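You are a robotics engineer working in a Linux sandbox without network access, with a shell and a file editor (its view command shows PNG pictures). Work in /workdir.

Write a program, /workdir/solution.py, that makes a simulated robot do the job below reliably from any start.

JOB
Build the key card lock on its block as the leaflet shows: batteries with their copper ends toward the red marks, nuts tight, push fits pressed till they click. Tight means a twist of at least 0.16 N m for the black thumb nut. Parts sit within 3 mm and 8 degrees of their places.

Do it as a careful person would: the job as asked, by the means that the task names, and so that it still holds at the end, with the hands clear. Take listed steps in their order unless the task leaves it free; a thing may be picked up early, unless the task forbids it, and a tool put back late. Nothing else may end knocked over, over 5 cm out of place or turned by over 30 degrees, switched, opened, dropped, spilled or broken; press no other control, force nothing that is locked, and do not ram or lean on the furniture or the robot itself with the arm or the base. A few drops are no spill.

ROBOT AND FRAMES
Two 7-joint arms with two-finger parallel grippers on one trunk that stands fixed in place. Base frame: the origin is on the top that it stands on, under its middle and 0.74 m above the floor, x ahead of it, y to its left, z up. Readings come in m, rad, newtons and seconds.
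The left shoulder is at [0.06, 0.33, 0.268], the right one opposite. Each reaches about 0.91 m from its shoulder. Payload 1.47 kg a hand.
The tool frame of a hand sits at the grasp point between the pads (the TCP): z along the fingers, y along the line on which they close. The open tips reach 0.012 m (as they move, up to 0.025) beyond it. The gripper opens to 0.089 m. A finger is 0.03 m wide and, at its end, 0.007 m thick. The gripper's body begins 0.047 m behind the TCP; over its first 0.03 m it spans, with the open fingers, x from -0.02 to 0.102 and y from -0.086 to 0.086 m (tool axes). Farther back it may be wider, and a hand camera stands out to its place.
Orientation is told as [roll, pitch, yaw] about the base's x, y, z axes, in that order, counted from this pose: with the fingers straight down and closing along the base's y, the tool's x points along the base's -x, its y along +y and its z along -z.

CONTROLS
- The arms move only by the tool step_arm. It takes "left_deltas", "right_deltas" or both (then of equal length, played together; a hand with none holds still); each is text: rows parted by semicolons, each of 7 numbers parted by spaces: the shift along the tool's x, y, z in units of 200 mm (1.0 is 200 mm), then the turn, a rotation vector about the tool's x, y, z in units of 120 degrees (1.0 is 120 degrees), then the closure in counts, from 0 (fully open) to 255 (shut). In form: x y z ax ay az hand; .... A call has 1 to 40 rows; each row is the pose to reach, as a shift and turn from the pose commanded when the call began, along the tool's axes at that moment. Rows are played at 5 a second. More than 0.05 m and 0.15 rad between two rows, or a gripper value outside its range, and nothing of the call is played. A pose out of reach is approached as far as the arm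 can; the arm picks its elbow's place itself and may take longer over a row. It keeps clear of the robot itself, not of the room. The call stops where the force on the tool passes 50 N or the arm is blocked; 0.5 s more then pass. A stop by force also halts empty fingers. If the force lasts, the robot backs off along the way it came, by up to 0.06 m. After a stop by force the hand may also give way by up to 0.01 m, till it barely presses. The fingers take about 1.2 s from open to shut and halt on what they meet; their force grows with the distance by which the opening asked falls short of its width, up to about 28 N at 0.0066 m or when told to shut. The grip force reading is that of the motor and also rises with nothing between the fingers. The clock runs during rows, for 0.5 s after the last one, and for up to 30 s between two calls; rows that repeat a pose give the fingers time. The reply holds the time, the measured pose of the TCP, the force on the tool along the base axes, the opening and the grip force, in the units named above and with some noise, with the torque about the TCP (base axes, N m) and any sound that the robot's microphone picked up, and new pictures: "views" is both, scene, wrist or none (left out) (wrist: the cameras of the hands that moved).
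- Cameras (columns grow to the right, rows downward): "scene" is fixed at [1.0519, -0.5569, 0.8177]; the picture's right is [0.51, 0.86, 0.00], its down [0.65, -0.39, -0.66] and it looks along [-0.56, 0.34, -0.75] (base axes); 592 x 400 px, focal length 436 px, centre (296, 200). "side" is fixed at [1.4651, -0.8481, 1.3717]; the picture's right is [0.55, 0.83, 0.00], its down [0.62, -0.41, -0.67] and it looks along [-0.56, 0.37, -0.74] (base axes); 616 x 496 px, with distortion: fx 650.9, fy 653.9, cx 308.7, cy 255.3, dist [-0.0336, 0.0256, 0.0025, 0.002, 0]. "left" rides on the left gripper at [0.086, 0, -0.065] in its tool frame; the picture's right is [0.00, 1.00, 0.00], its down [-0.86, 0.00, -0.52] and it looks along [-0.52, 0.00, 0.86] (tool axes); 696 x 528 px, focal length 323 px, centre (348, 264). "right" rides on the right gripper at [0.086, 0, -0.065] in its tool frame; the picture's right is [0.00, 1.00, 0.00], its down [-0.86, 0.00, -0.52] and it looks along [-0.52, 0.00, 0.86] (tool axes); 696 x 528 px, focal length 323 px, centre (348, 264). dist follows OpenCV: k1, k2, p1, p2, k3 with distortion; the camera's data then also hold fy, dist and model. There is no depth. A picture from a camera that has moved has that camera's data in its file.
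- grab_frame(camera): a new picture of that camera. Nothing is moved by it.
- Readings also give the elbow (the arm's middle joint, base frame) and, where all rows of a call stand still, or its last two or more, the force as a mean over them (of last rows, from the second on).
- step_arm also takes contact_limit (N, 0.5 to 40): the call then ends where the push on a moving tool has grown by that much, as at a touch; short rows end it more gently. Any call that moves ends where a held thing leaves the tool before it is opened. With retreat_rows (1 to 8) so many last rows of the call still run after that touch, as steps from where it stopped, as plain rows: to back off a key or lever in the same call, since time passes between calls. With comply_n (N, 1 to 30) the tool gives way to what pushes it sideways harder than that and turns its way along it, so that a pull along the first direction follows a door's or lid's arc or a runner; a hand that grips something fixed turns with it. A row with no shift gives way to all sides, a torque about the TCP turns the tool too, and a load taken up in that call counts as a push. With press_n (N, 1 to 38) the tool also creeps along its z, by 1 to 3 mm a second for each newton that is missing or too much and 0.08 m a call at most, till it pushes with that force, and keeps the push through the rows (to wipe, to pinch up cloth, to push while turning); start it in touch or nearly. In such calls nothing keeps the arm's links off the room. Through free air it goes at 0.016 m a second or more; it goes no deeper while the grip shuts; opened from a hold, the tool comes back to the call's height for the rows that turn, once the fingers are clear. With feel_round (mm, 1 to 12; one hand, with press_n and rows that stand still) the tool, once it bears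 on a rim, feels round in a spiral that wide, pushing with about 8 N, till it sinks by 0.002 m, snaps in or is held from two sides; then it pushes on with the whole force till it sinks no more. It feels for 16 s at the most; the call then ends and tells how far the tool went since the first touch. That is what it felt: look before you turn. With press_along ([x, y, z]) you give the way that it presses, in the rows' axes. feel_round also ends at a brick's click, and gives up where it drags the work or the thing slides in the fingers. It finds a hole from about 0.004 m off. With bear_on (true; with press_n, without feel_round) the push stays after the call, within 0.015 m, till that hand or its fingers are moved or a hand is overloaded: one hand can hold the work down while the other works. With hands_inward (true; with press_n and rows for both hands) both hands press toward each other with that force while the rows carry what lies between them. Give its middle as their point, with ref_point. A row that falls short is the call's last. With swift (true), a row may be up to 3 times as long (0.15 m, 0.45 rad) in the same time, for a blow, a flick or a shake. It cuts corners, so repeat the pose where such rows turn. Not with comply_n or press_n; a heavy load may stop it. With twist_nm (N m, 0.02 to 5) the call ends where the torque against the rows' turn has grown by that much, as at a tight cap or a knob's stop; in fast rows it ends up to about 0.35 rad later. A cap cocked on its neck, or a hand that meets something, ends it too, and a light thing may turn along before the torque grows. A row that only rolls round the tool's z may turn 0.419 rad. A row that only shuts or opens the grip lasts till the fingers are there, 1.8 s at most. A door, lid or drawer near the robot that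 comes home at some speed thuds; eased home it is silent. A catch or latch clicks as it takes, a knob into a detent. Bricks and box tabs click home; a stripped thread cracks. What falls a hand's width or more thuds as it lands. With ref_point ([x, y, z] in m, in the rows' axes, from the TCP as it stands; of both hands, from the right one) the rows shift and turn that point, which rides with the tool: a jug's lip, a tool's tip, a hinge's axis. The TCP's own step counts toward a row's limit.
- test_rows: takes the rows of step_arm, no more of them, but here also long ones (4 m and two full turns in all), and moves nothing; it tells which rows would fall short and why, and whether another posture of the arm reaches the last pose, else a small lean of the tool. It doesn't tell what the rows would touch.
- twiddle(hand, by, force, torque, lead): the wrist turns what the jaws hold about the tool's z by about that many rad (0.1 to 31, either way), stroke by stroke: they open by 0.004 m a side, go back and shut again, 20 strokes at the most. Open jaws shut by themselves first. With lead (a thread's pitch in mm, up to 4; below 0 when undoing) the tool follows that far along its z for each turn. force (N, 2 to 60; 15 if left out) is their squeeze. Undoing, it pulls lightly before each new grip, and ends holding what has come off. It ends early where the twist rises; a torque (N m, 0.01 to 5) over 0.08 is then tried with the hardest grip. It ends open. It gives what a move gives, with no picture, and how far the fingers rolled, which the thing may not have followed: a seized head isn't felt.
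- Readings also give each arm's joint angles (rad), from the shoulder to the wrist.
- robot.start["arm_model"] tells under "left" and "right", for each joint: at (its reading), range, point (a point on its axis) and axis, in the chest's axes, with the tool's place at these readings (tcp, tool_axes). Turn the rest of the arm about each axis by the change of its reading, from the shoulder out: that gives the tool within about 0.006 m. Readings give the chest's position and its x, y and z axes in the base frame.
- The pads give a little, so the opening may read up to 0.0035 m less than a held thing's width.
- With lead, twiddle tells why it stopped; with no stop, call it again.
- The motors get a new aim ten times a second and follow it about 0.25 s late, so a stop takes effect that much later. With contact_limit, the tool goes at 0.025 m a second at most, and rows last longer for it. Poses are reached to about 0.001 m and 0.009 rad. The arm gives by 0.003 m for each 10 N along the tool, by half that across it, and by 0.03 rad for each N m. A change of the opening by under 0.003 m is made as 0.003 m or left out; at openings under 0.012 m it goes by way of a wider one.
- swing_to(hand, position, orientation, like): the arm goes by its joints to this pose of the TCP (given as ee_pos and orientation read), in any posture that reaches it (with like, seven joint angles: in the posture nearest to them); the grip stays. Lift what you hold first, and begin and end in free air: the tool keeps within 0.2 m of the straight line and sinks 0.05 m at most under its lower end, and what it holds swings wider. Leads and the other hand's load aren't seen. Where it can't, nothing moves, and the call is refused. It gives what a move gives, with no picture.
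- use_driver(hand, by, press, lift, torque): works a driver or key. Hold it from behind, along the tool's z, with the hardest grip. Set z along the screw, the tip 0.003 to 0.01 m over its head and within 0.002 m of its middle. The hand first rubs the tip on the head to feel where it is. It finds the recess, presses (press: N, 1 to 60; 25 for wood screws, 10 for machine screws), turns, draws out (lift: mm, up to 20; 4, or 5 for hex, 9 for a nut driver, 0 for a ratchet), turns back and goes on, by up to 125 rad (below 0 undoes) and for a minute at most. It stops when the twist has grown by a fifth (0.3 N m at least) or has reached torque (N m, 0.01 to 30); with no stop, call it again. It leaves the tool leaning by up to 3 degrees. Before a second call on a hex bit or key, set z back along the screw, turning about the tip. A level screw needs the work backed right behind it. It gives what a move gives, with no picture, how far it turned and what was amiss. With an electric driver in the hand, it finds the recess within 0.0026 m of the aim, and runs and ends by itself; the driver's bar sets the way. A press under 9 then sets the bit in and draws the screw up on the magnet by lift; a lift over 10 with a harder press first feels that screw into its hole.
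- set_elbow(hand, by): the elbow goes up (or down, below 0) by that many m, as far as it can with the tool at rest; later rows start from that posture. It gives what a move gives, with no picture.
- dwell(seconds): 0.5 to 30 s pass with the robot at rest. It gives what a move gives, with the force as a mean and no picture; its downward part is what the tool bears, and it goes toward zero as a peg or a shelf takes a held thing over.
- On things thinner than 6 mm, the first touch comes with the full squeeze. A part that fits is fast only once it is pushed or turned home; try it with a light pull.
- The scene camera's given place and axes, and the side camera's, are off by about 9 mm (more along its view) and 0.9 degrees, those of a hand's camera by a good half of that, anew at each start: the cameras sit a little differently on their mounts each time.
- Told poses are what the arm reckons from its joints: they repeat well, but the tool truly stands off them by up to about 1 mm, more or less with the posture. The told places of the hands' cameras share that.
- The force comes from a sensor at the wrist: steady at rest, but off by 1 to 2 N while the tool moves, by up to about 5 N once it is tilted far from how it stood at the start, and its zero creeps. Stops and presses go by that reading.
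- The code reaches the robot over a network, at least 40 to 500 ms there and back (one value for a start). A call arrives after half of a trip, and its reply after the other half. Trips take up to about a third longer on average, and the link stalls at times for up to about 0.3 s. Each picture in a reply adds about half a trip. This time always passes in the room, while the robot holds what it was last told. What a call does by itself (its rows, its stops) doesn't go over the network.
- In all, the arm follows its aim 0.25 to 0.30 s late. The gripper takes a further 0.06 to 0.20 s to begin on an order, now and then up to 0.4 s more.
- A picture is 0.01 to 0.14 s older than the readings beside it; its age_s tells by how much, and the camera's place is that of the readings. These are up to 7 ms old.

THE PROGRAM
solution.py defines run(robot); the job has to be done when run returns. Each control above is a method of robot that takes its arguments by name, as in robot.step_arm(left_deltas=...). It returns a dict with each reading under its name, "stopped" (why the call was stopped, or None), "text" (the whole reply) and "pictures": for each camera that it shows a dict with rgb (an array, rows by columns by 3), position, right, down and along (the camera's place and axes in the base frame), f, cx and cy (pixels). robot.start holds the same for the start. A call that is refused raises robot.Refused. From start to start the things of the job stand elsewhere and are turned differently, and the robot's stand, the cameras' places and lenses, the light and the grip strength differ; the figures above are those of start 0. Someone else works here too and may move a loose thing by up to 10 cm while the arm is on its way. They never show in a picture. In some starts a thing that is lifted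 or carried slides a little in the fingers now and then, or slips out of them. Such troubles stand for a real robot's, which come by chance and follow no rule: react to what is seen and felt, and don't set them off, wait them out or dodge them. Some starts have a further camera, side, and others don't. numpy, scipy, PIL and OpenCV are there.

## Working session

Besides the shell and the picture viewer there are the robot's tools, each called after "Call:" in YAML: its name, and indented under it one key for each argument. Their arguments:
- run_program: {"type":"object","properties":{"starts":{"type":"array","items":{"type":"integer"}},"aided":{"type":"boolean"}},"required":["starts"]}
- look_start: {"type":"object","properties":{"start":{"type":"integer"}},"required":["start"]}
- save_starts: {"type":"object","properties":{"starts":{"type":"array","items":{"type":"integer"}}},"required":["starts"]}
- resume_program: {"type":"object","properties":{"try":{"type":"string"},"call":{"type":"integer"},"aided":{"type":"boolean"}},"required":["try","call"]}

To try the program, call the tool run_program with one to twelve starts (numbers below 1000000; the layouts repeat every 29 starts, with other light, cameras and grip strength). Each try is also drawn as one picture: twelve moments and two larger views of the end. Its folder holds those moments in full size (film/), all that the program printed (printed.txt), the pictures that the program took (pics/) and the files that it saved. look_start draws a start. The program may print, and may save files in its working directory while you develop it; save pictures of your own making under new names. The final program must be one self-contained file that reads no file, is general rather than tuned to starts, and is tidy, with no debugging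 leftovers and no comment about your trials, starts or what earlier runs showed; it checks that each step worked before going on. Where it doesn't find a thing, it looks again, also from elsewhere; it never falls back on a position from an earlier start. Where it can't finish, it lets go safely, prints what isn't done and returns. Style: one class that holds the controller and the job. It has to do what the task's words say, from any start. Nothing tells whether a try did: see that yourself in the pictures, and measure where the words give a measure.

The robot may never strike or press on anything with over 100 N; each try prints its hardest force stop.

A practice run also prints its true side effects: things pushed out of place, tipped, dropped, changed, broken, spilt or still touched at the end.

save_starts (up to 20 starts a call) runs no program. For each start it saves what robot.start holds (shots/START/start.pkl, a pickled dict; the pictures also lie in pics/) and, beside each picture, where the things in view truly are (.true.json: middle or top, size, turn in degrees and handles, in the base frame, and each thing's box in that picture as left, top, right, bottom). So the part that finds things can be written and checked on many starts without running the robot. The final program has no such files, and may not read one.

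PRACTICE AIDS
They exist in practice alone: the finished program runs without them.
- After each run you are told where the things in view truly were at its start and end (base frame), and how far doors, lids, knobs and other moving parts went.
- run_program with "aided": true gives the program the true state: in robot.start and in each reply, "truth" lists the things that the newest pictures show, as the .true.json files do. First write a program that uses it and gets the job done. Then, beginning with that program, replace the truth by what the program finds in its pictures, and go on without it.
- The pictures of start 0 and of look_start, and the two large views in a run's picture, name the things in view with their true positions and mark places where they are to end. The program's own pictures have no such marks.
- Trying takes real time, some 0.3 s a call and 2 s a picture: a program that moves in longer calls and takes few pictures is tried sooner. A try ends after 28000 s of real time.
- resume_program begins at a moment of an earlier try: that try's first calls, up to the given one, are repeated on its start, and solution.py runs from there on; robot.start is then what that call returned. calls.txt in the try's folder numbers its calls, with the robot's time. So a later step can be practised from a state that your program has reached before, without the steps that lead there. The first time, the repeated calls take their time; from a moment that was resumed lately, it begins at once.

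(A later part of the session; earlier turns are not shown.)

```bash
cd /workdir && cat dev/s3c_askew.py dev/s4_arm.py
```

```text
# ---------------------------------------------------------------- finding a part that has fallen and may lie anyhow

SIDES = np.array([rot((0, 0, k * GOLDEN_ANGLE)) @ (np.sqrt(1 - z * z), 0, z) for k, z in enumerate(np.linspace(-1, 1, 200))])


@lru_cache(maxsize=None)
def aspects(name):
    """What a part shows toward each of the sides: points spread over its picture, their paints, and the area."""
    shape, rng, shown = SHAPES[name], np.random.default_rng(0), []
    disc = rng.permutation(grid((-1, 1), (-1, 1), 0.03)) * shape.radius
    for side in SIDES:
        rays = disc @ Rotation.align_vectors([(0, 0, 1)], [side])[0].as_matrix() - 10 * side
        rays /= np.linalg.norm(rays, axis=1)[:, None]
        depth, which, _ = cast(shape, shape.centre + 10 * side, rays)
        hits = np.flatnonzero(np.isfinite(depth))
        some = np.resize(hits, 64)
        shown.append((10 * side + rays[some] * depth[some, None], shape.paint[which[some]], len(hits) / len(disc)))
    return [np.array(column) for column in zip(*shown)]


def read_strangeness(view, scene, block):
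    """Notes in a view how far off the known things are, and how little they account for the colour of each pixel."""
    size = view.rgb.shape[1::-1]
    pixels = np.stack(np.meshgrid(np.arange(1, size[0], 3), np.arange(1, size[1], 3)), -1)
    depth, paint = (value.reshape(pixels.shape[:2]) for value in trace(view, pixels.reshape(-1, 2), [*scene, *view.hides])[:2])
    rays = rays_of(view, pixels.reshape(-1, 2)).reshape(*paint.shape, 3)
    ground = view.camera[:3, 3] + rays * (view.camera[2, 3] - MAT_TOP) / np.maximum(-rays[..., 2:], 0.01)
    known = 255 * cv2.resize(np.uint8((margin(block, ground) < 0) & (paint == 0)), size)
    for index in np.unique(paint[paint > 0]):
        known = np.maximum(known, cv2.resize(cv2.dilate(np.uint8(paint == index), np.ones((3, 3))), size) * view.paints[index])
    view.depth = cv2.resize(np.float32(np.minimum(depth, 9)), size, interpolation=cv2.INTER_NEAREST)
    view.strange = np.float32(1 - 0.75 * known / 255) / 255


def evidence(view, points, paints):
    """How much a view speaks for (above 0) or against these paints at these points; 0 where it doesn't show them."""
    pixels = np.rint(project(view, points)).astype(int)
    inside = in_picture(view, pixels, 0)
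    columns, rows = np.moveaxis(pixels * inside[..., None], -1, 0)
    shown = inside & (np.linalg.norm(points - view.camera[:3, 3], axis=-1) < view.depth[rows, columns] + MM)
    return shown * (view.paints[paints, rows, columns] * view.strange[rows, columns] - 0.35)


def covering(views, name, middles, turns):
    """How well a part covers pixels of its colours that nothing else accounts for, in each of many poses."""
    (points, paints, areas), total = aspects(name), 0
    for view in views:
        side = (np.einsum('ni,nij->nj', view.camera[:3, 3] - middles, turns) @ SIDES.T).argmax(1)
        placed = middles[:, None] + points[side] @ turns.transpose(0, 2, 1)
        total = total + areas[side] * (evidence(view, placed, paints[side]) - 2 * (placed[..., 2] < MAT_TOP - MM)).mean(1)
    return total


def unlike(name, frame, other):
    """How different two poses of a part are, as a share of its size."""
    turn = min(gap(frame @ pose(turn=alike), other)[1] for alike in KINDS[name].alike)
    return apart(SHAPES[name], frame, other) / SHAPES[name].radius + 0.5 * turn


def rough_poses(views, name, area, most):
    """The poses that its colours suggest for a part over an area, found by trial and improvement from many seeds."""
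    shape, rng, spots, count = SHAPES[name], np.random.default_rng(0), [], 400
    for height in np.arange(0.004, 0.11, 0.004) if views else []:
        layer = apply(area[0], grid(*area[1:], 0.004)) * (1, 1, 0) + (0, 0, MAT_TOP + height)
        spots += list(layer[sum(evidence(view, layer[:, None], np.unique(shape.paint)).max(1) for view in views) > 0.4])
    if not spots:
        return []
    _, cell, crowd = np.unique(np.floor(np.array(spots) / shape.radius), axis=0, return_inverse=True, return_counts=True)
    chance = crowd[cell.ravel()] ** -0.5
    middles, turns = rng.choice(spots, count, p=chance / chance.sum()), np.tile(np.eye(3), (count, 1, 1))
    scores, found = np.full(count, -np.inf), []
    for angle in np.r_[[3] * 30, np.geomspace(0.6, 0.03, 150)]:
        shifts, twists = rng.normal(size=(2, count, 3)) * rng.random((2, count, 1))
        moved = middles + shifts * min(angle, 0.3) * 0.4 * shape.radius
        turned = Rotation.from_rotvec(twists * angle).as_matrix() @ turns
        score = covering(views, name, moved, turned)
        better = score > scores
        middles[better], turns[better], scores[better] = moved[better], turned[better], score[better]
    for k in np.argsort(-scores):
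        frame = pose(middles[k], turns[k]) @ pose(-shape.centre)
        if scores[k] > 0 and len(found) < most and all(unlike(name, frame, other) > 0.3 for other in found):
            found.append(frame)
    return found


def refined(views, name, frame, others):
    """Two matches from a rough pose: the part askew, which has to show more clearly, and lying level on something."""
    shape = SHAPES[name]
    views = best_views(views, outline([(shape, frame)])[::20])

    def fitted(start, rise, tilt):
        return fit(views, shape, start, others, (0.01, 0.01, rise, tilt, tilt, 0.3), pose(apply(start, shape.centre)),
                   (6, 4, 4, 2.5, 1.5, 1)).frame

    askew = judge(views, shape, fitted(frame, 0.01, 0.3), others, MM, 0)
    askew.score -= 0.1 + 50 * max(0.0, -ground_gap(shape, askew.frame) - MM)
    level = settled(name, askew.frame)
    level = on_mat(shape, level) if ground_gap(shape, level) < 0.006 else fitted(level, 0.01, 0)
    return askew, judge(views, shape, level, others, 3 * MM, 0.1)


def merit(name, match):
    """How far a match of a lost part is to be believed: colours don't make up for edges, and most parts land upright."""
    return min(match.score, 1.7 * match.share + 0.2 * (match.score - 1)) - 0.012 * tilt_of(match.frame) * (name != 'battery')


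# ---------------------------------------------------------------- the arms

STRETCHED = 0.40


def make_arm(start, hand):
    model, chest = start['arm_model'][hand], pose(start['chest position'], np.array(start['chest axes']).T)
    axes = np.array(model['axis']) @ chest[:3, :3].T
    tool = pose(model['tcp'], Rotation.from_matrix(np.array(model['tool_axes']).T).as_matrix())
    return SimpleNamespace(at=np.array(model['at']), limits=np.array(model['range']), tool=chest @ tool,
                           points=apply(chest, model['point']), axes=axes / np.linalg.norm(axes, axis=1)[:, None])


def forward(arm, joints):
    """The tool's pose, and the point and axis of each joint."""
    turn, shift, points, axes = np.eye(3), np.zeros(3), [], []
    for point, axis, change in zip(arm.points, arm.axes, joints - arm.at):
        points.append(turn @ point + shift)
        axes.append(turn @ axis)
        turn = turn @ rot(axis * change)
        shift = points[-1] - turn @ point
    return pose(shift, turn) @ arm.tool, np.array(points), np.array(axes)


def posture(arm, tool):
    """Joint angles for this pose of the tool with the elbow straight up, or None if it is out of reach."""
    out = tool[:3, 3] - 0.247 * tool[:3, 2] - arm.points[0]
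    if np.linalg.norm(out) > 0.79:
        return None
    joints = np.array([np.arctan2(out[1], out[0]) * arm.axes[0, 2], 0.3, 0, 1.7, 0, 1.1, 0])
    here, _, axes = forward(arm, joints)
    joints[6] = np.arctan2(np.cross(here[:3, 0], tool[:3, 0]) @ axes[6], here[:3, 0] @ tool[:3, 0])
    for _ in range(25):
        here, points, axes = forward(arm, joints)
        error = np.r_[tool[:3, 3] - here[:3, 3], 0.3 * rotvec(tool @ inv(here))]
        if np.linalg.norm(error) < 0.1 * MM:
            joints[6] = wrap(joints[6])
            return joints
        slopes = np.vstack([np.cross(axes, here[:3, 3] - points).T, 0.3 * axes.T]) * (1, 1, 0, 1, 1, 1, 1)
        step = slopes.T @ np.linalg.solve(slopes @ slopes.T + 1e-5 * np.eye(6), error)
        joints = joints + step * min(1.0, 0.5 / np.abs(step).max())
        joints[3] = max(joints[3], STRETCHED + 0.05)
    return None


def within_reach(arm, tool):
    """This pose, drawn toward the shoulder as far as it has to be."""
    for share in np.arange(0, 0.5, 0.015):
        nearer = pose(share * (arm.points[0] - tool[:3, 3]) * (1, 1, 0)) @ tool
        if posture(arm, nearer) is not None:
            return nearer
    raise RuntimeError('a place is out of reach')


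def strain(arm, joints):
    """How awkward a posture is: 0 if it is easy, infinite if a joint is at its end.

    The last joint is never quite at its end, since the arm can swing its elbow aside to help it."""
    if joints is None:
        return np.inf
    room = np.minimum(joints - arm.limits[:, 0], arm.limits[:, 1] - joints)
    if room[:6].min() < 0.12:
        return np.inf
    stretch, straight_wrist = max(0.0, 0.45 / (joints[3] - STRETCHED) - 0.7), max(0.0, 0.3 - abs(joints[5]))
    return stretch + straight_wrist + max(0.0, 0.6 - room.min()) + 8 * max(0.0, 0.15 - room[6])


def link_points(arm, joints):
    """Points along the middle of the arm's links beyond the shoulder; the links are about 0.05 thick round them."""
    tool, points, _ = forward(arm, joints)
    chain = [*points[[1, 3, 5, 6]], apply(tool, (0, 0, -0.16))]
    return np.vstack([np.linspace(a, b, 10) for a, b in zip(chain, chain[1:])])[5:]


def pointing(yaw, lean=0.0):
    """The tool's axes when it points down and then leans toward its camera."""
    return rot((0, 0, yaw)) @ DOWN @ rot((0, lean, 0))


def tips_on(point, yaw, lean):
    """The tool's pose in which the closed fingertips, or their lower edge if they lean, rest on a point."""
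    return pose(point, pointing(yaw, lean)) @ pose((0.015 * np.sign(lean), 0, -tip_reach(0)))


def line(start, end, step=0.035, turn=0.12):
    distance, angle = gap(start, end)
    count = max(1, int(np.ceil(max(distance / step, angle / turn))))
    return [between(start, end, k / count) for k in range(1, count + 1)]


def way_up(tool):
    """The most upward direction in which the fingers can leave a thing that lies between them.

    If one finger is under the thing, they have to draw back instead, and twice as far."""
    up = np.array([0, 0, 1]) - tool[2, 1] * tool[:3, 1]
    return up / np.linalg.norm(up) if up[2] > 0.1 else -2 * tool[:3, 2]


def grasp_axes(grip):
    """The ways in which the tool may be turned in a grip, in the part's frame."""
    if grip.spin is None:
        across, closings = np.roll(grip.closing, 1), [grip.closing, -grip.closing]
    else:
        across, closings = grip.spin, [rot(grip.spin * angle) @ grip.closing for angle in np.arange(0, 360, 15) * DEG]
    return [np.array([across, closing, np.cross(across, closing)]).T @ rot((0, angle, 0))
            for closing in closings for angle in np.arange(0, 360, 7.5) * DEG]


def best_hold(shape, grip, axes, floors):
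    """The tool's pose on a part that gives the pads the best hold, and how good that hold is.

    The fingers keep clear of what juts out beside the gripped faces, and above the floors. Each floor is the part's
    pose and the height that the fingertips have to keep there."""
    aside, depth = np.arange(-12, 13)[:, None] * MM, np.arange(0, 30, 0.25) * MM
    juts = (shape.outline - grip.centre) @ axes
    juts = juts[np.abs(np.abs(juts[:, 1]) - grip.width / 2 - 0.012) < 0.011]
    deepest = np.where(np.abs(juts[:, 0] - aside) < 0.0158, juts[:, 2], 1).min(1, initial=1, keepdims=True)
    tips, free = grip.centre + aside[..., None] * axes[:, 0] + depth[:, None] * axes[:, 2], depth < deepest - 1.5 * MM
    for frame, height in floors:
        dip = np.abs(frame[2, :3] @ axes[:, :2]) @ (0.015, grip.width / 2 + 0.012)
        free &= apply(frame, tips)[..., 2] - dip >= height
    if not free.any():
        return None, 0.0
    tips = tips[free]
    (aside, _, depth), patch = ((tips - grip.centre) @ axes).T, grip.patch @ axes
    inside = np.minimum(0.015 - np.abs(patch[:, :1] - aside), depth - patch[:, 2:])
    quality = np.clip(inside / 0.003, 0, 1).mean(0)
    best = np.argmax(quality - 8 * np.abs(aside) - 2 * np.abs(depth - 0.009))
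    return pose(tips[best] - axes[:, 2] * tip_reach(grip.width), axes), quality[best]


def squeezed(grip, in_hand):
    """A part's pose in the hand once the fingers have centred it and turned it flat against the pads."""
    if grip.spin is None:
        closing = in_hand[:3, :3] @ grip.closing
        turn = np.cross(closing, (0, np.sign(closing[1]), 0))
    else:
        axis = in_hand[:3, :3] @ grip.spin
        turn = np.cross(axis, axis * (1, 0, 1))
    centre = apply(in_hand, grip.centre)
    return pose(centre * (1, 0, 1), turn) @ pose(-centre) @ in_hand
```

```bash
cd /workdir && sed -n 1,400p dev/s5_job.py
```

```text
# ---------------------------------------------------------------- the job

HANDS = ('left', 'right')
PARKED = {'left': pose((0.2, 0.68, 0.38), pointing(-90 * DEG)), 'right': pose((0.2, -0.68, 0.38), pointing(90 * DEG))}
CRUISE = 0.068
SLACK = 0.018
MOST_LEAN = 61 * DEG
UPRIGHT = pose((0, 0, MAT_TOP))
ON_BLOCK = (0.005, 0.005, 0.0007, 0.002, 0.002, 0.03)


class LockBuilder:
    def __init__(self, robot):
        self.robot, self.reply, self.arms = robot, robot.start, {}
        for hand in HANDS:
            self.hand, self.arms[hand] = hand, make_arm(robot.start, hand)
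            vars(self.arm).update(aim=self.tool(), readings=1, opening=FULL_OPENING, correction=None, barred=[])
        self.block, self.parts, self.rests, self.last_seen, self.cramped = None, [], [], {}, set()
        self.held, self.clicked, self.troubles = None, False, (RuntimeError, robot.Refused)

    def run(self):
        steps = [(name, seat) for name, kind in KINDS.items() for seat in kind.seats]
        try:
            self.clear_the_view()
            self.find_block()
            self.find_parts()
            while steps:
                self.measure_seated(self.complete(*steps[0]))
                steps.pop(0)
        except self.troubles as trouble:
            print(f'Giving up, since {trouble}. Not done:', ', '.join(name for name, _ in steps))
        try:
            for part in self.parts:
                if part.name == 'lever' and part.seat is not None:
                    self.straighten(part)
            self.let_go()
            self.park()
        except self.troubles as trouble:
            print(f'The hand is not parked, since {trouble}.')

    def complete(self, name, seat):
        """Does one step of the leaflet; after a mishap it frees the hand, looks afresh and starts the step over."""
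        for attempt in range(10):
            try:
                if attempt:
                    self.let_go()
                    self.measure_block(self.look_at(self.block[:3, 3]))
                    self.forget_moved(self.survey(attempt))
                for other in KINDS:
                    if self.missing(other) and (attempt or other == name):
                        self.find_again(other, attempt)
                return self.mount(name, seat)
            except self.troubles as trouble:
                print(f'Looking again, since {trouble}.')
        raise RuntimeError(f'the {name} would not go on')

    # ------------------------------------------------------------ moving

    @property
    def arm(self):
        return self.arms[self.hand]

    def reading(self, name):
        return np.array(self.reply[f'{self.hand}_{name}'])

    def tool(self):
        turn = Rotation.from_euler('xyz', self.reading('orientation')).as_matrix() @ DOWN
        return pose(self.reading('ee_pos'), turn)

    def note(self, reply, aim=None):
        """Takes in a reply, and keeps track of the commanded pose, from which the rows of the next call count."""
        self.reply, arm = reply, self.arm
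        self.clicked |= 'snap' in reply['text']
        if aim is None or gap(aim, self.tool())[0] > 1.5 * MM or gap(aim, self.tool())[1] > 0.012:
            arm.aim, arm.readings = self.tool(), int(aim is not None)
        else:
            arm.readings = min(arm.readings + 1, 4)
            arm.aim = between(aim, self.tool(), 1 / arm.readings)
        if self.held:
            self.held.frame = self.tool() @ self.held.in_hand
            if 'left the tool' in (reply['stopped'] or '') or self.reading('gripper_width') < 0.5 * self.held.grip.width:
                part, self.held = self.held, None
                self.lose(part, 'slipped out')

    def play(self, poses, **options):
        """Runs the tool through the poses, one for each row, and tells whether nothing stopped it."""
        counts = round(255 * (1 - self.arm.opening / FULL_OPENING))
        for first in range(0, len(poses), 40):
            steps = [inv(self.arm.aim) @ frame for frame in poses[first:first + 40]]
            rows = [' '.join(f'{value:.6f}' for value in (*step[:3, 3] / 0.2, *rotvec(step) / (120 * DEG)))
                    for step in steps]
            text = '; '.join(f'{row} {counts}' for row in rows)
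            reply = self.robot.step_arm(**{self.hand + '_deltas': text}, **options)
            self.note(reply, None if reply['stopped'] or 'press_n' in options else self.arm.aim @ steps[-1])
            if reply['stopped'] or 'out of reach' in reply['text']:
                return False
        return True

    def move(self, target, step=0.03, **options):
        return self.play(line(self.arm.aim, target, step) + [target], **options)

    def set_opening(self, opening):
        self.arm.opening = float(np.clip(opening, 0, FULL_OPENING))
        self.play([self.arm.aim] * 3)
        return float(self.reading('gripper_width'))

    def press(self, force, stroke=()):
        """Pushes straight down with this force, and then either goes through a stroke or gives way to the sides."""
        down, options = (-self.arm.aim[2, :3]).round(4).tolist(), {} if stroke else {'comply_n': 1.5}
        return self.play([self.arm.aim] * 7 + list(stroke), press_n=force, press_along=down, **options)

    def ease(self):
        """Takes the push off after a press, without sliding over what was pressed."""
        if not self.swing(raised(self.tool(), 0.3 * MM), self.reading('joint angles')):
            self.press(1)

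    def swing(self, target, joints=None):
        """Goes to a pose by the joints' shortest way, as a rule with the elbow up, and tells whether that worked."""
        angles = Rotation.from_matrix(target[:3, :3] @ DOWN).as_euler('xyz')
        like = posture(self.arm, target) if joints is None else joints
        try:
            self.note(self.robot.swing_to(hand=self.hand, position=target[:3, 3].tolist(), orientation=angles.tolist(),
                                          like=like.tolist()))
        except self.robot.Refused:
            return False
        return not self.reply['stopped']

    def cross(self, stop):
        """Swings to a stop, in short stages if the robot finds no way there in one."""
        stages = np.linspace(self.reading('joint angles'), posture(self.arm, stop), 6)[1:]
        return self.swing(stop) or not self.reply['stopped'] and all(
            self.swing(forward(self.arm, joints)[0], joints) for joints in stages)

    def load(self):
        """What rides on the tool."""
        held = [(self.held.shape, self.held.in_hand)] if self.held else []
        return [(gripper_shape(round(self.arm.opening / MM)), np.eye(4))] + held

    def route(self, target, height):
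        """Stops on the way to above the target at which nothing of the load is under this height.

        A swing arches upward, so a held part, which should not fall far if it slips, gets more stops."""
        points = outline(self.load())

        def lifted(frame):
            return within_reach(self.arm, raised(frame, max(0.0, height - apply(frame, points)[:, 2].min())))

        start, end = lifted(self.arm.aim), lifted(target)
        count = 1 + int(gap(start, end)[0] / 0.25) * bool(self.held)
        middle = np.linspace(self.posture_now(start), posture(self.arm, end), count + 1)[1:-1]
        return [start] + [lifted(forward(self.arm, joints)[0]) for joints in middle] + [end]

    def posture_now(self, tool):
        """The joint angles that a short move from here to this pose would leave."""
        joints = posture(self.arm, tool)
        joints[6] += 2 * np.pi * np.round((self.reading('joint angles')[6] - joints[6]) / (2 * np.pi))
        return joints

    def room_on(self, stops):
        """The least room that the arm and its load have as they swing from stop to stop."""
        scene, load = self.obstacles(self.held), self.load()
        postures = [self.posture_now(stops[0])] + [posture(self.arm, stop) for stop in stops[1:]]
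        way = [joints for a, b in zip(postures, postures[1:]) for joints in np.linspace(a, b, int(np.abs(b - a).max() / 0.07) + 2)]
        return min(min(clearance(scene, riding(load, forward(self.arm, joints)[0])),
                       self.elbow_room(self.arm, joints) + 0.02) for joints in way)

    def travel(self, target):
        """Goes up, swings across just high enough to clear everything, and comes down to the target."""
        lowest = min(outline(riding(self.load(), frame))[:, 2].min() for frame in (self.arm.aim, target))
        best = -np.inf, None
        for height in np.unique(np.maximum(lowest, CRUISE + np.r_[0:0.07:0.014, 0.08:0.25:0.04])):
            stops = self.route(target, height)
            room = self.room_on(stops)
            best = (room, stops) if room > best[0] + MM else best
            if room > 0.009:
                break
        first, *stops = best[1]
        arrived = self.move(first) and all(map(self.cross, stops)) and self.move(target)
        if not arrived or gap(self.tool(), target)[0] > 0.005 or gap(self.tool(), target)[1] > 0.03:
            self.arm.barred.append(target)
            raise RuntimeError('the arm did not arrive')

    def use(self, hand):
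        """Changes over to this hand, with the other one out of the way."""
        if hand != self.hand:
            self.park()
            self.hand = hand
        if self.block is not None and self.arm.correction is None:
            self.calibrate_camera()

    def park(self):
        self.travel(PARKED[self.hand])

    def clear_the_view(self):
        for self.hand in HANDS:
            self.move(raised(self.arm.aim, max(0.0, PARKED[self.hand][2, 3] - self.arm.aim[2, 3])))
            self.swing(PARKED[self.hand])

    # ------------------------------------------------------------ planning

    def things(self, *but):
        """What lies on the table, as far as it is known, without these parts."""
        parts = [(part.shape, part.frame) for part in self.parts if not any(part is other for other in but)]
        return [] if self.block is None else [(BLOCK, self.block)] + parts + self.rests

    def leaflet(self):
        """The room that is left to the leaflet; it begins behind any part that has rolled toward the leaflet."""
        if self.block is None:
            return []
        beyond = [(part.frame - self.block)[:3, 3] @ self.block[:3, 1] - 0.07 for part in self.parts]
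        return [(LEAFLET, self.block @ pose((0, max([0.0, *beyond]), 0)))]

    def obstacles(self, *but):
        columns = [(COLUMN, pose(arm.points[0] * (1, 1, 0))) for arm in self.arms.values()]
        return self.things(*but) + columns + self.leaflet()

    def elbow_room(self, arm, joints):
        """How far an arm's links stay from the leaflet, the table and the room round the other arm's shoulder."""
        links = link_points(arm, joints)
        across = np.linalg.norm((links - arm.points[0] * (1, -1, 1))[:, :2], axis=1).min()
        return min(distances(self.leaflet(), links).min() - 0.05, links[:, 2].min() - 0.1, across - 0.25)

    def gripper_room(self, scene, tool, opening):
        """How far the gripper stays from a scene; below zero also if it dips into the ground."""
        gripper = [(gripper_shape(round(opening / MM)), tool)]
        points = outline(gripper)
        behind = np.maximum(0, -(points - tool[:3, 3]) @ tool[:3, 2])
        return clearance(scene, gripper) if (heights(self.block, points) > 0.1 * behind).all() else -1.0

    def effort(self, hand, tool, opening, scene, rise=0.06):
        """How awkward it is for a hand to come down to this pose; infinite if it can't."""
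        arm = self.arms[hand]
        joints = posture(arm, tool)
        cost = strain(arm, joints)
        if cost < np.inf:
            cost = max(cost, strain(arm, posture(arm, raised(tool, rise))))
        if cost == np.inf or self.elbow_room(arm, joints) < 0:
            return np.inf
        cost += 3 * sum(gap(tool, barred)[0] < 0.1 and gap(tool, barred)[1] < 0.2 for barred in arm.barred)
        room = self.gripper_room(scene, tool, opening)
        return np.inf if room < 0.2 * MM else cost + max(0.0, 1 - room / 0.003)

    def change_cost(self, hand):
        return (hand != self.hand) * (1.0 + (self.arms[hand].correction is None))

    def plan(self, part, places, halt=False):
        """The easiest way to take a part to one of these places, on its seat or for a halt on the mat, or None."""
        options, start, kind = [], part.frame, part.kind
        floor, sprung = (MAT_TOP + 0.002, 0) if halt else (MAT_TOP + kind.seats[0][2, 3] + kind.floor, kind.sprung)
        for grip, extra in [(grip, 0) for grip in kind.grips] + [(grip, 4) for grip in kind.spare * halt]:
            for axes in grasp_axes(grip):
                for place in places if slant(start[:3, :3] @ axes[:, 2]) < MOST_LEAN else []:
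                    turns = [frame[:3, :3] @ axes for frame in (start, place)]
                    leans = np.array([slant(turn[:, 2]) for turn in turns])
                    if leans[1] < (MOST_LEAN if halt else kind.lean):
                        sight = sum(max(0.0, slant(turn @ (-0.6, 0, 0.8)) - 0.8) for turn in turns)
                        cost = grip.cost + extra + leans @ (0.4 + leans) + 2 * sight + 0.3 * gap(start, place)[1]
                        options.append((cost, grip, axes, place))
        best, scene = SimpleNamespace(cost=np.inf), self.obstacles(part)
        ground = MAT_TOP * (ground_gap(part.shape, start) > -MAT_TOP / 2)
        for tried, (cost, grip, axes, place) in enumerate(sorted(options, key=lambda option: option[0])):
            if cost >= best.cost or (tried > 500 and best.cost < np.inf):
                break
            hands = None
            for lowest in ground + np.array([2.5, 3.3, 4.2, 7, 11, 17, 25]) * MM:
                grasp, quality = best_hold(part.shape, grip, axes, [(start, lowest), (place, floor)])
                if quality < 0.25:
                    break
                tools = start @ grasp, raised(place, sprung) @ grasp
                able = [hand for hand, arm in self.arms.items() if best.cost - cost - self.change_cost(hand)
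                        > sum(strain(arm, posture(arm, tool)) for tool in tools)]
                if not able or all(self.gripper_room(scene, tool, grip.width + spare) > 0.7 * MM
                                   for tool, spare in zip(tools, (0, part.kind.slack))):
                    hands = able
                    break
            if not hands:
                continue
            slack = SLACK if self.gripper_room(scene, tools[0], grip.width + SLACK) > 0.7 * MM else SLACK / 3
            for hand in hands:
                total = cost + 3 * (1 - quality) + self.change_cost(hand) + (slack < SLACK)
                for tool, spare in zip(tools, (slack, part.kind.slack)):
                    total += self.effort(hand, tool, grip.width + spare, scene) if total < best.cost else 0
                if total < best.cost:
                    best = SimpleNamespace(cost=total, hand=hand, grip=grip, grasp=grasp, place=place, slack=slack)
        return best if best.cost < np.inf else None

    def plan_seat(self, part, seat):
        centre = part.shape.centre
        return self.plan(part, [self.block @ seat @ pose(centre, turn) @ pose(-centre) for turn in part.kind.alike])

    def halts(self, part, anyhow):
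        """Plans to set a part down at a free and handy spot of the mat in a better way to lie, or else anyhow."""
        size, start = part.shape.radius, part.frame
        spots = apply(self.block, grid(*MAT, 0.015))
        room = np.minimum(distances(self.obstacles(part), spots, size + 0.07), margin(self.block, spots))
        reach = np.min([np.linalg.norm((spots - arm.points[0])[:, :2], axis=1) for arm in self.arms.values()], axis=0)
        spot = spots[np.argmax(room - 0.3 * np.maximum(0.07, np.abs(reach - 0.45)))]
        near_side = np.sign(apply(inv(self.block), self.arm.points[0])[0] - 0.1)
        for rest in better_lies(part.name, start, near_side) + [lie(part.name, start[2, :3])] * anyhow:
            places = [flat(*spot[:2], 0, yaw * DEG) @ rest for yaw in range(0, 360, 45)]
            while plan := self.plan(part, places, halt=True):
                yield plan
                places = [place for place in places if place is not plan.place]

    def plan_halt(self, part, seat):
        """A way to set a part down, if possible so that it can be taken on from there, or None."""
        start, plans = part.frame, []
        for plan in islice(self.halts(part, True), 6):
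            plans.append(plan)
            part.frame = on_mat(part.shape, settled(part.name, plan.place))
            onward = self.plan_seat(part, seat) or next(self.halts(part, False), None)
            part.frame = start
            if onward:
                return plan
        return next(iter(plans), None)

    # ------------------------------------------------------------ seeing

    def look(self):
        picture = self.robot.grab_frame(camera=self.hand)['pictures'][self.hand]
        hides = [(gripper_shape(round(float(self.reading('gripper_width')) / MM)), self.tool())]
        return make_view(picture, np.eye(4) if self.arm.correction is None else self.arm.correction, hides)

    def look_at(self, point, distance=0.3, floor=0.12, tilt=(0, 0, 0)):
        """A view of this point from above, or tilted so, by the hand that gets there most easily, if one does."""
        options = []
        for yaw in np.arange(0, 360, 30) * DEG:
            for lean in np.array([-15, 0, 20, 35]) * DEG:
                turn = pointing(yaw, lean)
                ray = turn @ CAMERA[:3, :3] @ (0, -0.196, 0.981)
                tool = pose(point - distance * ray - turn @ CAMERA[:3, 3], turn)
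                tool = raised(tool, max(0.0, floor - tool[2, 3]))
                for hand in HANDS:
                    cost = self.effort(hand, tool, FULL_OPENING, self.obstacles(), 0) + self.change_cost(hand)
                    cost += 3 * slant(ray @ rot(tilt)) ** 2 + 0.1 * gap(self.arms[hand].aim, tool)[1]
                    options.append((cost, hand, tool))
        cost, hand, tool = min(options, key=lambda option: option[0])
        if cost == np.inf:
            return []
        self.use(hand)
        self.arm.opening = FULL_OPENING
        self.travel(tool)
        return [self.look()]

    def block_guesses(self):
        """Places to look for the block: where the fixed cameras seem to show it, and then all over the table."""
        for camera in ('scene', 'side'):
            if camera in self.robot.start['pictures']:
                view = make_view(self.robot.grab_frame(camera=camera)['pictures'][camera])
                read_colours([view], [], None)
                for match in search([view], BLOCK, UPRIGHT, (np.eye(4), (0.1, 0.95), (-0.8, 0.8)), [], 4)[:1]:
                    yield match.frame[:3, 3]
        yield from grid((0.4, 0.65), (-0.45, 0.45), 0.25)

    def find_block(self):
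        for point in self.block_guesses():
            self.use(min(HANDS, key=lambda hand: np.linalg.norm(point - self.arms[hand].points[0])))
            views = self.look_at(point, 0.39, 0.33)
            read_colours(views, [], None)
            for match in search(views, BLOCK, UPRIGHT, around(point, 0.2), [], 4):
                if match.share > 0.45 and match.score > 0.85:
                    try:
                        self.block = match.frame
                        return self.calibrate_camera()
                    except RuntimeError:
                        self.park()
                        self.block = None
        raise RuntimeError('the block is nowhere to be seen')

    def calibrate_camera(self):
        """Looks at the block from four sides and from both ends to learn how the camera really sits on the hand."""
        self.arm.opening, views = FULL_OPENING, []
        others, out = self.things()[1:], self.block[:3, 3] - self.arm.points[0]
        height = max(0.115, outline(self.things())[:, 2].max() + 0.022)
        for end, yaw in zip((1, -1, 1, -1), np.arctan2(out[1], out[0]) + np.array([45, 135, 225, 315]) * DEG):
            tools = [pose(apply(self.block, (end * x, 0, height - MAT_TOP)), pointing(yaw))
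                     for x in np.arange(0.12, -0.17, -0.04)]
            tools = [tool for tool in tools if self.effort(self.hand, tool, FULL_OPENING, self.obstacles(), 0) < 1]
            if tools:
                self.travel(tools[0])
                views.append(self.look())
        block = self.block
        for span, windows in ((0.015, (6, 4, 2.5, 1.5, 1)), (0.002, (2.5, 1.5, 1))):
            fits = [fit([view], BLOCK, seek(view, BLOCK, block, others, span, 3 * span), others, FREE, windows=windows)
                    for view in views]
            matched = [found.matched[0] for found in fits if found.share > 0.35]
            if len(matched) < 3:
                raise RuntimeError(f'the {self.hand} camera could not be calibrated')
            correction, block = calibrate(matched, block)
            for view in views:
                view.camera = view.told @ correction
        if np.mean([found.share for found in fits]) < 0.45:
            raise RuntimeError(f'the {self.hand} camera does not show the block as it should')
        self.arm.correction = correction
        self.set_block(block)

    def survey(self, attempt=0):
        """Views of the whole mat, from other places at each attempt."""
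        across = (-0.1, -0.04, -0.16)[attempt % 3]
        points = [apply(self.block, (x, across, 0)) for x in np.linspace(-0.3, 0.3, 5 + attempt % 2)]
```

```bash
cd /workdir && sed -n 401,810p dev/s5_job.py
```

```text
        if np.linalg.norm(points[0] - self.arm.aim[:3, 3]) > np.linalg.norm(points[-1] - self.arm.aim[:3, 3]):
            points.reverse()
        return [view for point in points for view in self.look_at(point)]

    def loose(self, name):
        return [part for part in self.parts if part.seat is None and part.name == name]

    def missing(self, name):
        return len(KINDS[name].seats) - sum(part.name == name for part in self.parts)

    def rests_missing(self, name):
        return name in RESTS and sum(rest is RESTS[name] for rest, _ in self.rests) < len(KINDS[name].seats)

    def add_part(self, name, frame):
        self.parts.append(SimpleNamespace(name=name, shape=SHAPES[name], kind=KINDS[name], frame=frame, seat=None))
        if self.rests_missing(name) and tilt_of(frame) < 0.05:
            self.rests.append((RESTS[name], frame))

    def forget(self, part):
        self.parts = [other for other in self.parts if other is not part]
        self.last_seen[part.name] = part.frame

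    def lose(self, part, how):
        """Breaks off the work on a part whose place is no longer known."""
        self.forget(part)
        raise RuntimeError(f'the {part.name} {how}')

    def forget_moved(self, views):
        for part in [part for part in self.parts if part.seat is None and views]:
            others = self.things(part)
            read_colours(views, without_rests(others, part.name), self.block)
            near = best_views(views, outline([(part.shape, part.frame)]))
            if judge(near, part.shape, part.frame, others, 0.002, 0).score < 0.75:
                self.forget(part)

    def find_parts(self):
        """Searches the mat for the parts as they lie ready."""
        views = self.survey()
        for name in EASIEST_SEEN_FIRST:
            shape = SHAPES[name]
            read_colours(views, self.things(), self.block)
            for match in search(views, ON_RESTS.get(name, shape), UPRIGHT, (self.block, *MAT), self.things(),
                                2 + 3 * self.missing(name), KINDS[name].yaws):
                taken = any(apart(shape, match.frame, part.frame) < shape.radius for part in self.loose(name))
                if self.missing(name) and match.score > 0.55 and not taken:
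                    self.add_part(name, match.frame)

    def possible(self, name, found):
        """Those of the matches of a lost part that don't lie inside something else, the best first."""
        shape, scene, hollow = SHAPES[name], without_rests(self.things(), name), 0.03 * (name == 'cover')
        twins = [thing for thing in scene if thing[0] is shape]
        found = [match for match in found if clearance(scene, [(shape, match.frame)]) > -0.004 - hollow
                 and heights(self.block, apply(match.frame, shape.outline)).min() > -0.004
                 and distances(twins, apply(match.frame, [shape.centre]))[0] > 0.004]
        return sorted(found, key=lambda match: -merit(name, match))

    def matches(self, name, views, areas):
        """Where the views may show a lost part: lying on one of the areas at its level, or askew over the first."""
        others, poses, found = self.things(), LIES[name] + [UPRIGHT] * bool(tilt_of(LIES[name][0]) > 0.05), []
        for area, level in areas:
            read_colours(views, [] if level > 0 else without_rests(others, name), self.block)
            for frame in poses[:1] if level > 0 else poses:
                found += search(views, SHAPES[name], raised(frame, level), area, others, 3, yaws_alike(name, frame))
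        read_colours(views, [], self.block)
        for view in views:
            read_strangeness(view, others, self.block)
        for frame in [match.frame for match in self.possible(name, found)[:3]] + rough_poses(views, name, areas[0][0], 8):
            found += refined(views, name, frame, others)
        return self.possible(name, found)

    def part_guesses(self, name, attempt):
        """Poses near which to look for a lost part: where it was last, and then where a survey seems to show it."""
        if name in self.last_seen:
            yield self.last_seen[name]
        tops = [((frame, *zip(shape.low[:2], shape.high[:2])), level) for shape, frame in self.things()
                if shape is BLOCK or shape is SHAPES['cover']
                for level in ((0.042, 0.052) if shape is BLOCK else [frame[2, 3] + shape.high[2] - MAT_TOP])]
        table, tried = [((self.block, *(MAT + 0.11 * np.array(BOTH))), -MAT_TOP)] * (attempt > 1), []
        for match in self.matches(name, self.survey(attempt), [((self.block, *MAT), 0), *tops, *table]):
            if len(tried) < 4 and all(apart(SHAPES[name], match.frame, frame) > 0.05 for frame in tried):
                tried.append(match.frame)
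                yield match.frame

    def inspect(self, name, guess):
        """Looks round a pose from three sides, and gives the best matches of a lost part there."""
        point = apply(guess, SHAPES[name].centre) * (1, 1, 0) + (0, 0, MAT_TOP)
        levels = np.array([0.034, 0.041, 0.048, 0.056, 0.064, 0.074])
        levels = levels[distances(self.things(), point + np.outer(levels, (0, 0, 1))) < 0.02]
        views = [view for angle in (0, 2.1, 4.2) for view in self.look_at(
            point + (0, 0, 0.05 * bool(len(levels))), 0.21, 0.135, 0.5 * np.array([np.cos(angle), np.sin(angle), 0]))]
        low = [(around(point, 0.11), level) for level in [0] + [-MAT_TOP] * bool(margin(self.block, point) < 0.06)]
        return self.matches(name, views, low + [(around(point, 0.035), level) for level in levels])[:3]

    def find_again(self, name, attempt):
        """Looks for a lost part; the longer that takes, the poorer a match will do."""
        found = []
        for count, guess in enumerate(self.part_guesses(name, attempt)):
            found = self.possible(name, found + self.inspect(name, guess))
            if found and merit(name, found[0]) > 1.05 - 0.05 * count - 0.02 * attempt:
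                return self.add_part(name, found[0].frame)

    def set_block(self, frame):
        """Takes on a new measure of the block. If it has slid, so has the board with all that lies on it."""
        before, after = (flat(*block[:2, 3], 0, yaw_of(block)) for block in (self.block, frame))
        slide = after @ inv(before) if gap(before, after) @ np.array([1, 0.3]) > 0.004 else np.eye(4)
        for part in self.parts:
            if part is not self.held:
                part.frame = (slide if part.seat is None else frame @ inv(self.block)) @ part.frame
        self.block, self.rests = frame, [(rest, slide @ place) for rest, place in self.rests]

    def measure_block(self, views):
        """Measures the block afresh. It is taken to have slid only if it shows much better elsewhere."""
        level, others = flat(*self.block[:2, 3], MAT_TOP, yaw_of(self.block)), self.things()[1:]
        best = fit(views, BLOCK, level, others, ON_BLOCK)
        for span, enough in ((0.012, 0.65), (0.1, 0.55)):
            if views and best.share < enough:
                start = seek(views[0], BLOCK, level, others, span, 2 * span)
                found = fit(views, BLOCK, start, others, ON_BLOCK, windows=(6, 4, 2.5, 1.5, 1))
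                best = found if found.share > max(0.6, best.share + 0.15) else best
        if best.share > 0.5:
            self.set_block(best.frame)

    def confirm(self, part, between_fingers):
        """Takes a close look at a loose part, which may have been moved, and gives its pose.

        Between the fingers, only some of the part shows. A pose has to show the better, the farther off it is."""
        view, others, shape, frame = self.look(), self.things(part), part.shape, part.frame
        low = ground_gap(shape, frame) < 0.02
        read_colours([view], without_rests(others, part.name) if low else [], self.block)
        best = max((judge([view], shape, frame, others, span, 26 * span) for span in (0.001, 0.004)),
                   key=lambda match: match.score - 12 * apart(shape, match.frame, frame))
        area = around(apply(frame, shape.centre), np.clip(1.5 * shape.radius, 0.02, 0.11))
        alike = np.inf if between_fingers else yaws_alike(part.name, frame)
        for match in search([view], shape, frame, area, others, 3, alike)[:int(low)]:
            best = match if match.score > best.score + 0.1 and match.share > best.share + 0.03 else best
        if best.score < (0.36 if between_fingers else 0.6) or apart(shape, best.frame, frame) > 0.008:
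            self.lose(part, 'is not where it was')
        return best.frame

    def measure_held(self, view):
        """Measures how far the held part has slid along the fingers and tipped between them."""
        part, tool, others = self.held, self.tool(), self.things(self.held)
        edges = visible_edges(view, part.shape, part.frame, others, most=250)
        if len(edges.points) > 12:
            slides = np.arange(-3, 8, 0.5)[:, None] * MM * tool[:3, 2]
            start = pose(slides[edge_scores(edges, part.frame, slides, 1)[0].argmax()]) @ part.frame
            sigmas = (0.3 * MM, 0, 2 * MM, 0, 0.01, 0.01 * (part.name == 'cover'))
            found = fit([view], part.shape, start, others, sigmas, tool @ pose(apply(part.in_hand, part.grip.centre)),
                        (2.5, 1.5, 1))
            slide = (apply(found.frame, part.grip.centre) - apply(part.frame, part.grip.centre)) @ tool[:3, 2]
            if found.share > 0.4:
                part.frame = pose(-slide * tool[:3, 2] * (abs(slide) < 1.1 * MM)) @ found.frame
                part.in_hand = inv(tool) @ part.frame

    def measure_seated(self, part):
        self.arm.opening = 0.06
        self.play([raised(self.arm.aim, 0.015)] * 4)
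        view = self.look()
        self.measure_block([view])
        found = fit([view], part.shape, part.frame, self.things(part), (0.002, 0.002, 0, 0, 0, 0.05))
        if found.share > 0.5:
            part.frame = found.frame

    # ------------------------------------------------------------ handling

    def approach(self, part, plan):
        """The way of the open fingers down to a part, from a height at which they clear whatever lies on the mat."""
        tool = part.frame @ plan.grasp
        near = pose(0.028 * way_up(tool)) @ tool
        return raised(near, max(0.002, CRUISE - 0.014 - outline(riding(self.load(), near))[:, 2].min())), near, tool

    def reach_round(self, part, plan):
        """Lowers the open fingers round a part, and tells whether they got there without touching anything."""
        above, near, tool = self.approach(part, plan)
        return self.move(above) and self.play(line(above, near) + line(near, tool) + [tool], contact_limit=6)

    def hover(self, part, plan):
        self.use(plan.hand)
        self.arm.opening = plan.grip.width + plan.slack
        self.travel(self.approach(part, plan)[0])

    def take(self, part, plan):
        if not self.reach_round(part, plan):
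            self.cramped.add(part.name)
            self.lose(part, 'has something in the way of the fingers')
        if apart(part.shape, self.confirm(part, True), part.frame) > 0.003:
            self.lose(part, 'has been moved')
        if abs(self.set_opening(plan.grip.width - 0.012) - plan.grip.width) > 2.5 * MM:
            self.lose(part, 'was missed by the fingers')
        part.grip, part.in_hand = plan.grip, squeezed(plan.grip, inv(self.tool()) @ part.frame)
        part.home, self.held = self.tool() @ part.in_hand, part
        self.move(raised(self.arm.aim, 0.022), 0.008)

    def release(self, slack=SLACK / 2):
        self.held = None
        self.set_opening(float(self.reading('gripper_width')) + slack)
        self.move(pose(0.025 * way_up(self.arm.aim)) @ self.arm.aim, 0.01)

    def let_go(self):
        """Frees the hand; what it still holds is set down gently at its home, which is where it was taken."""
        part = self.held
        if part:
            tool = part.home @ inv(part.in_hand)
            self.travel(raised(tool, 0.03))
            self.move(raised(tool, -0.002), 0.004, contact_limit=3)
            part.frame = part.home
        self.release(SLACK / 3)

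    def touch(self, tool, beyond=0.002):
        """Comes down to this pose with the closed fingertips till they touch, and tells how high above it that is."""
        self.arm.opening, above = 0.0, raised(tool, 0.018)
        if gap(self.arm.aim, above) @ np.array([5, 1]) < 0.45:
            self.play(line(self.arm.aim, above, 0.008) + [above] * 4)
        else:
            self.travel(above)
        self.move(raised(tool, -beyond), 0.003, contact_limit=3)
        return self.tool()[2, 3] - tool[2, 3]

    def drag(self, part):
        """Slides a hemmed-in part toward free room, with the slanted fingertips on its rear edge, if that can be done."""
        scene, middle, options = self.obstacles(part), apply(part.frame, part.shape.centre), []
        top = outline([(part.shape, part.frame)])[:, 2].max()

        def room(shift):
            return min(clearance(scene, [(part.shape, pose(shift) @ part.frame)]), margin(self.block, middle + shift))

        for yaw, length in product(yaw_of(part.frame) + np.arange(0, 360, 30) * DEG, (0.012, 0.024)):
            way = np.array([np.cos(yaw), np.sin(yaw), 0])
            rooms = [room(way * length * share) for share in (0, 0.3, 0.6, 1)]
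            ray = way @ part.frame[:3, :3]
            behind = 1.003 - min(1, cast(part.shape, part.shape.centre - ray, ray[None])[0][0])
            point = (middle - way * behind) * (1, 1, 0) + (0, 0, top)
            for side in BOTH if min(rooms) >= min(0, rooms[0]) and rooms[-1] > rooms[0] + 0.003 else []:
                tool = tips_on(point - 0.003 * way - (0, 0, MM), yaw + np.pi * (side > 0), side * 30 * DEG)
                cost = max(self.effort(self.hand, at, 0, scene) for at in (raised(tool, 0.003), pose(way * length) @ tool))
                options.append((cost - 300 * rooms[-1], tool, pose(way * length)))
        cost, tool, shift = min(options, key=lambda option: option[0], default=(np.inf, None, None))
        if cost < np.inf:
            self.touch(tool, 0.008)
            self.press(8, line(self.arm.aim, shift @ self.arm.aim, 0.002))
            self.move(raised(self.arm.aim, 0.02), 0.005)
            part.frame = shift @ part.frame
            self.lose(part, 'had to be slid clear')

    def make_room(self, part):
        """Slides a part clear of its neighbours, or else one of them away from it."""
        self.cramped.discard(part.name)
        for other in sorted(self.parts, key=lambda other: other is not part):
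            if other.seat is None and clearance([(part.shape, part.frame)], [(other.shape, other.frame)]) < 0.015:
                self.drag(other)

    def choose(self, name, seat):
        """The nearest loose part of a kind that can be taken straight to this seat, and the plan for that.

        If there is none, or if the nearest one lies in the way of the others, that one, without a plan."""
        place = raised(self.block @ seat, KINDS[name].sprung)
        parts = sorted(self.loose(name), key=lambda part: apart(part.shape, part.frame, place))
        if not parts:
            raise RuntimeError(f'the {name} is not to be seen')
        for part in parts:
            plan = self.plan_seat(part, seat)
            if plan or clearance([(part.shape, part.frame)], [(part.shape, place)]) < 0:
                return part, plan
        return parts[0], None

    def fetch(self, name, seat):
        """Picks up a part of a kind with a grip that suits this seat, unless it is a battery that has fallen into it.

        If no grip suits both places, the part is first set down elsewhere or slid clear of its neighbours."""
        for _ in range(3):
            part, direct = self.choose(name, seat)
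            part.goal = inv(self.block) @ direct.place if direct else seat
            if not direct and name == 'battery' and unlike(name, part.frame, raised(self.block @ seat, 0.005)) < 0.3:
                return part
            plan = direct or self.plan_halt(part, seat)
            if plan is None or name in self.cramped:
                self.make_room(part)
            if plan is None:
                self.lose(part, 'cannot be gripped where it seems to lie')
            self.hover(part, plan)
            planned, part.frame = part.frame, self.confirm(part, False)
            if name == 'nut' or gap(part.frame, planned)[1] < 0.2:
                self.take(part, plan)
                if not direct:
                    part.home = plan.place
                    self.let_go()
                    self.lose(part, 'had to be set down for a better grip')
                return part
        raise RuntimeError(f'the {name} does not lie still')

    def seat_now(self, part):
        """Where a part belongs: the spindle goes where the follower lies, and the lever where the spindle stands."""
        seat = self.block @ part.goal
        for under in self.parts:
            if (under.name, part.name) in (('follower', 'spindle'), ('spindle', 'lever')) and under.seat is not None:
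                return under.frame @ inv(self.block @ under.seat) @ seat
        return seat

    def height(self, part):
        return (apply(part.frame, part.shape.centre) - apply(self.seat_now(part), part.shape.centre))[2]

    def over(self, part, height, aside=(0, 0), turn=0.0):
        """The tool's pose that puts the held part this high over its seat."""
        seat = self.seat_now(part)
        offset = pose(seat[:3, 3] + self.block[:3, :3] @ (*aside, height), (0, 0, turn)) @ pose(-seat[:3, 3])
        return offset @ seat @ inv(part.in_hand)

    def line_up(self, part):
        """Holds a part just over its seat and measures both. The cover would hide the block, so it stays aside."""
        self.travel(self.over(part, part.kind.entry + 0.012, (0, -0.11 if part.name == 'cover' else 0)))
        view = self.look()
        self.measure_held(view)
        self.measure_block([view])
        self.move(self.over(part, part.kind.entry + 0.012))
        self.move(self.over(part, part.kind.entry + 0.004))

    def insert(self, part):
        """Lowers a part till it touches. While it catches on its seat, it is tried along a spiral round the spot where
        it got deepest. A push fit that is held over its button is pressed home in the same grip."""
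        kind = part.kind
        pushed = kind.button is not None and not kind.sprung and np.hypot(*(kind.button - part.grip.centre)[:2]) < 0.015
        middle, count, presses, lowest = np.zeros(2), 0, 0, np.inf
        for attempt in range(60):
            radius = 0.4 * MM * np.sqrt(count)
            aside = middle + radius * np.array([np.cos(count * GOLDEN_ANGLE), np.sin(count * GOLDEN_ANGLE)])
            turn = (count % 3 - 1) * 0.4 * radius / part.shape.radius
            if attempt:
                self.play([raised(self.arm.aim, 0.002), *[self.over(part, self.height(part) + 0.002, aside, turn)] * 2])
            if attempt % 6 == 5:
                self.measure_held(self.look())
            self.move(self.over(part, -0.003, aside, turn), 0.004 if self.height(part) > 0.03 else 0.002, contact_limit=3)
            height = self.height(part)
            if height < kind.entered + min(0.1 * count, 1.5) * MM:
                if not pushed or self.push_home() or self.height(part) < 0.002:
                    return
                presses += 1
            if height < lowest - 0.8 * MM:
                middle, count = aside, 0
            count, lowest = count + 1, min(lowest, height)
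            if count > 40 or presses > 3:
                break
        raise RuntimeError(f'the {part.name} keeps catching on its seat')

    def push_home(self):
        """Presses harder and harder till it clicks, eases off again, and tells whether it clicked."""
        for force in (12, 21, 30, 38):
            if not self.clicked:
                self.press(force)
        self.ease()
        return self.clicked

    def poke(self, part):
        """Presses a push fit with the closed fingertips, unless they feel that it lies too high."""
        button = apply(part.frame, part.shape.centre) + self.block[:3, :3] @ (part.kind.button - part.shape.centre)
        scene, options = self.obstacles(part), []
        for yaw, lean in product(range(0, 360, 180 if part.name == 'battery' else 90), (0, 10, 20, 30)):
            tool = tips_on(button, yaw_of(self.block) + yaw * DEG, lean * DEG)
            options.append((self.effort(self.hand, raised(tool, 0.001), 0, scene) + 3 * lean * DEG, tool))
        cost, tool = min(options, key=lambda option: option[0])
        if cost < np.inf:
            if self.touch(tool) < 0.0075:
                self.push_home()
            self.move(raised(self.arm.aim, 0.025))

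    def screw_down(self, part):
        """Runs a nut down its thread, centring the fingers on it now and then, and tells whether it came tight."""
        self.press(4)
        start, rolled, stalls, blanks = self.tool()[:3, 3], 0.0, 0, 0
        for _ in range(12):
            self.note(self.robot.twiddle(hand=self.hand, by=11, force=20, torque=0.25, lead=PITCH / MM))
            rolled += float(self.reply['text'].partition('fingers rolled:')[2].partition('\n')[0] or 0)
            stalled, blank = (words in (self.reply['stopped'] or '') for words in ('torque asked for', 'on nothing'))
            stalls, blanks = stalls + stalled, blanks + blank
            if blanks > 1 or (stalled and (rolled > 0.8 * THREAD or stalls > 2)):
                return stalled
            self.set_opening(part.grip.width + 0.01)
            sunk = PITCH * min(rolled, THREAD) / (2 * np.pi)
            self.move(pose(start - (0, 0, sunk), pointing(yaw_of(self.tool()) + np.pi)), 0.003)
        return False

    def straighten(self, lever):
        """Sets the lever, which hangs on its loose spindle, square and upright, with the play behind it taken up."""
        lever.frame = self.block @ lever.seat @ DROOP
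        plan = self.plan(lever, [lever.frame])
        if plan:
            self.hover(lever, plan)
            self.measure_block([self.look()])
            if self.reach_round(lever, plan):
                self.set_opening(plan.grip.width - 0.006)
                upright = self.block @ lever.seat @ pose((0, 1.5 * MM, 0)) @ plan.grasp
                self.play(line(self.arm.aim, upright, 0.001, 0.01) + [upright] * 2)
            self.release()

    def mount(self, name, seat):
        part, fast, self.clicked = self.fetch(name, seat), False, False
        if self.held:
            self.line_up(part)
            self.insert(part)
            self.held = None
            fast = self.screw_down(part) if name == 'nut' else part.kind.button is None
            self.release(part.kind.slack)
        part.frame = self.seat_now(part)
        if part.kind.button is not None and not self.clicked:
            self.poke(part)
        if not (fast or self.clicked):
            self.lose(part, 'did not come fast')
        part.seat = part.goal
        return part
```

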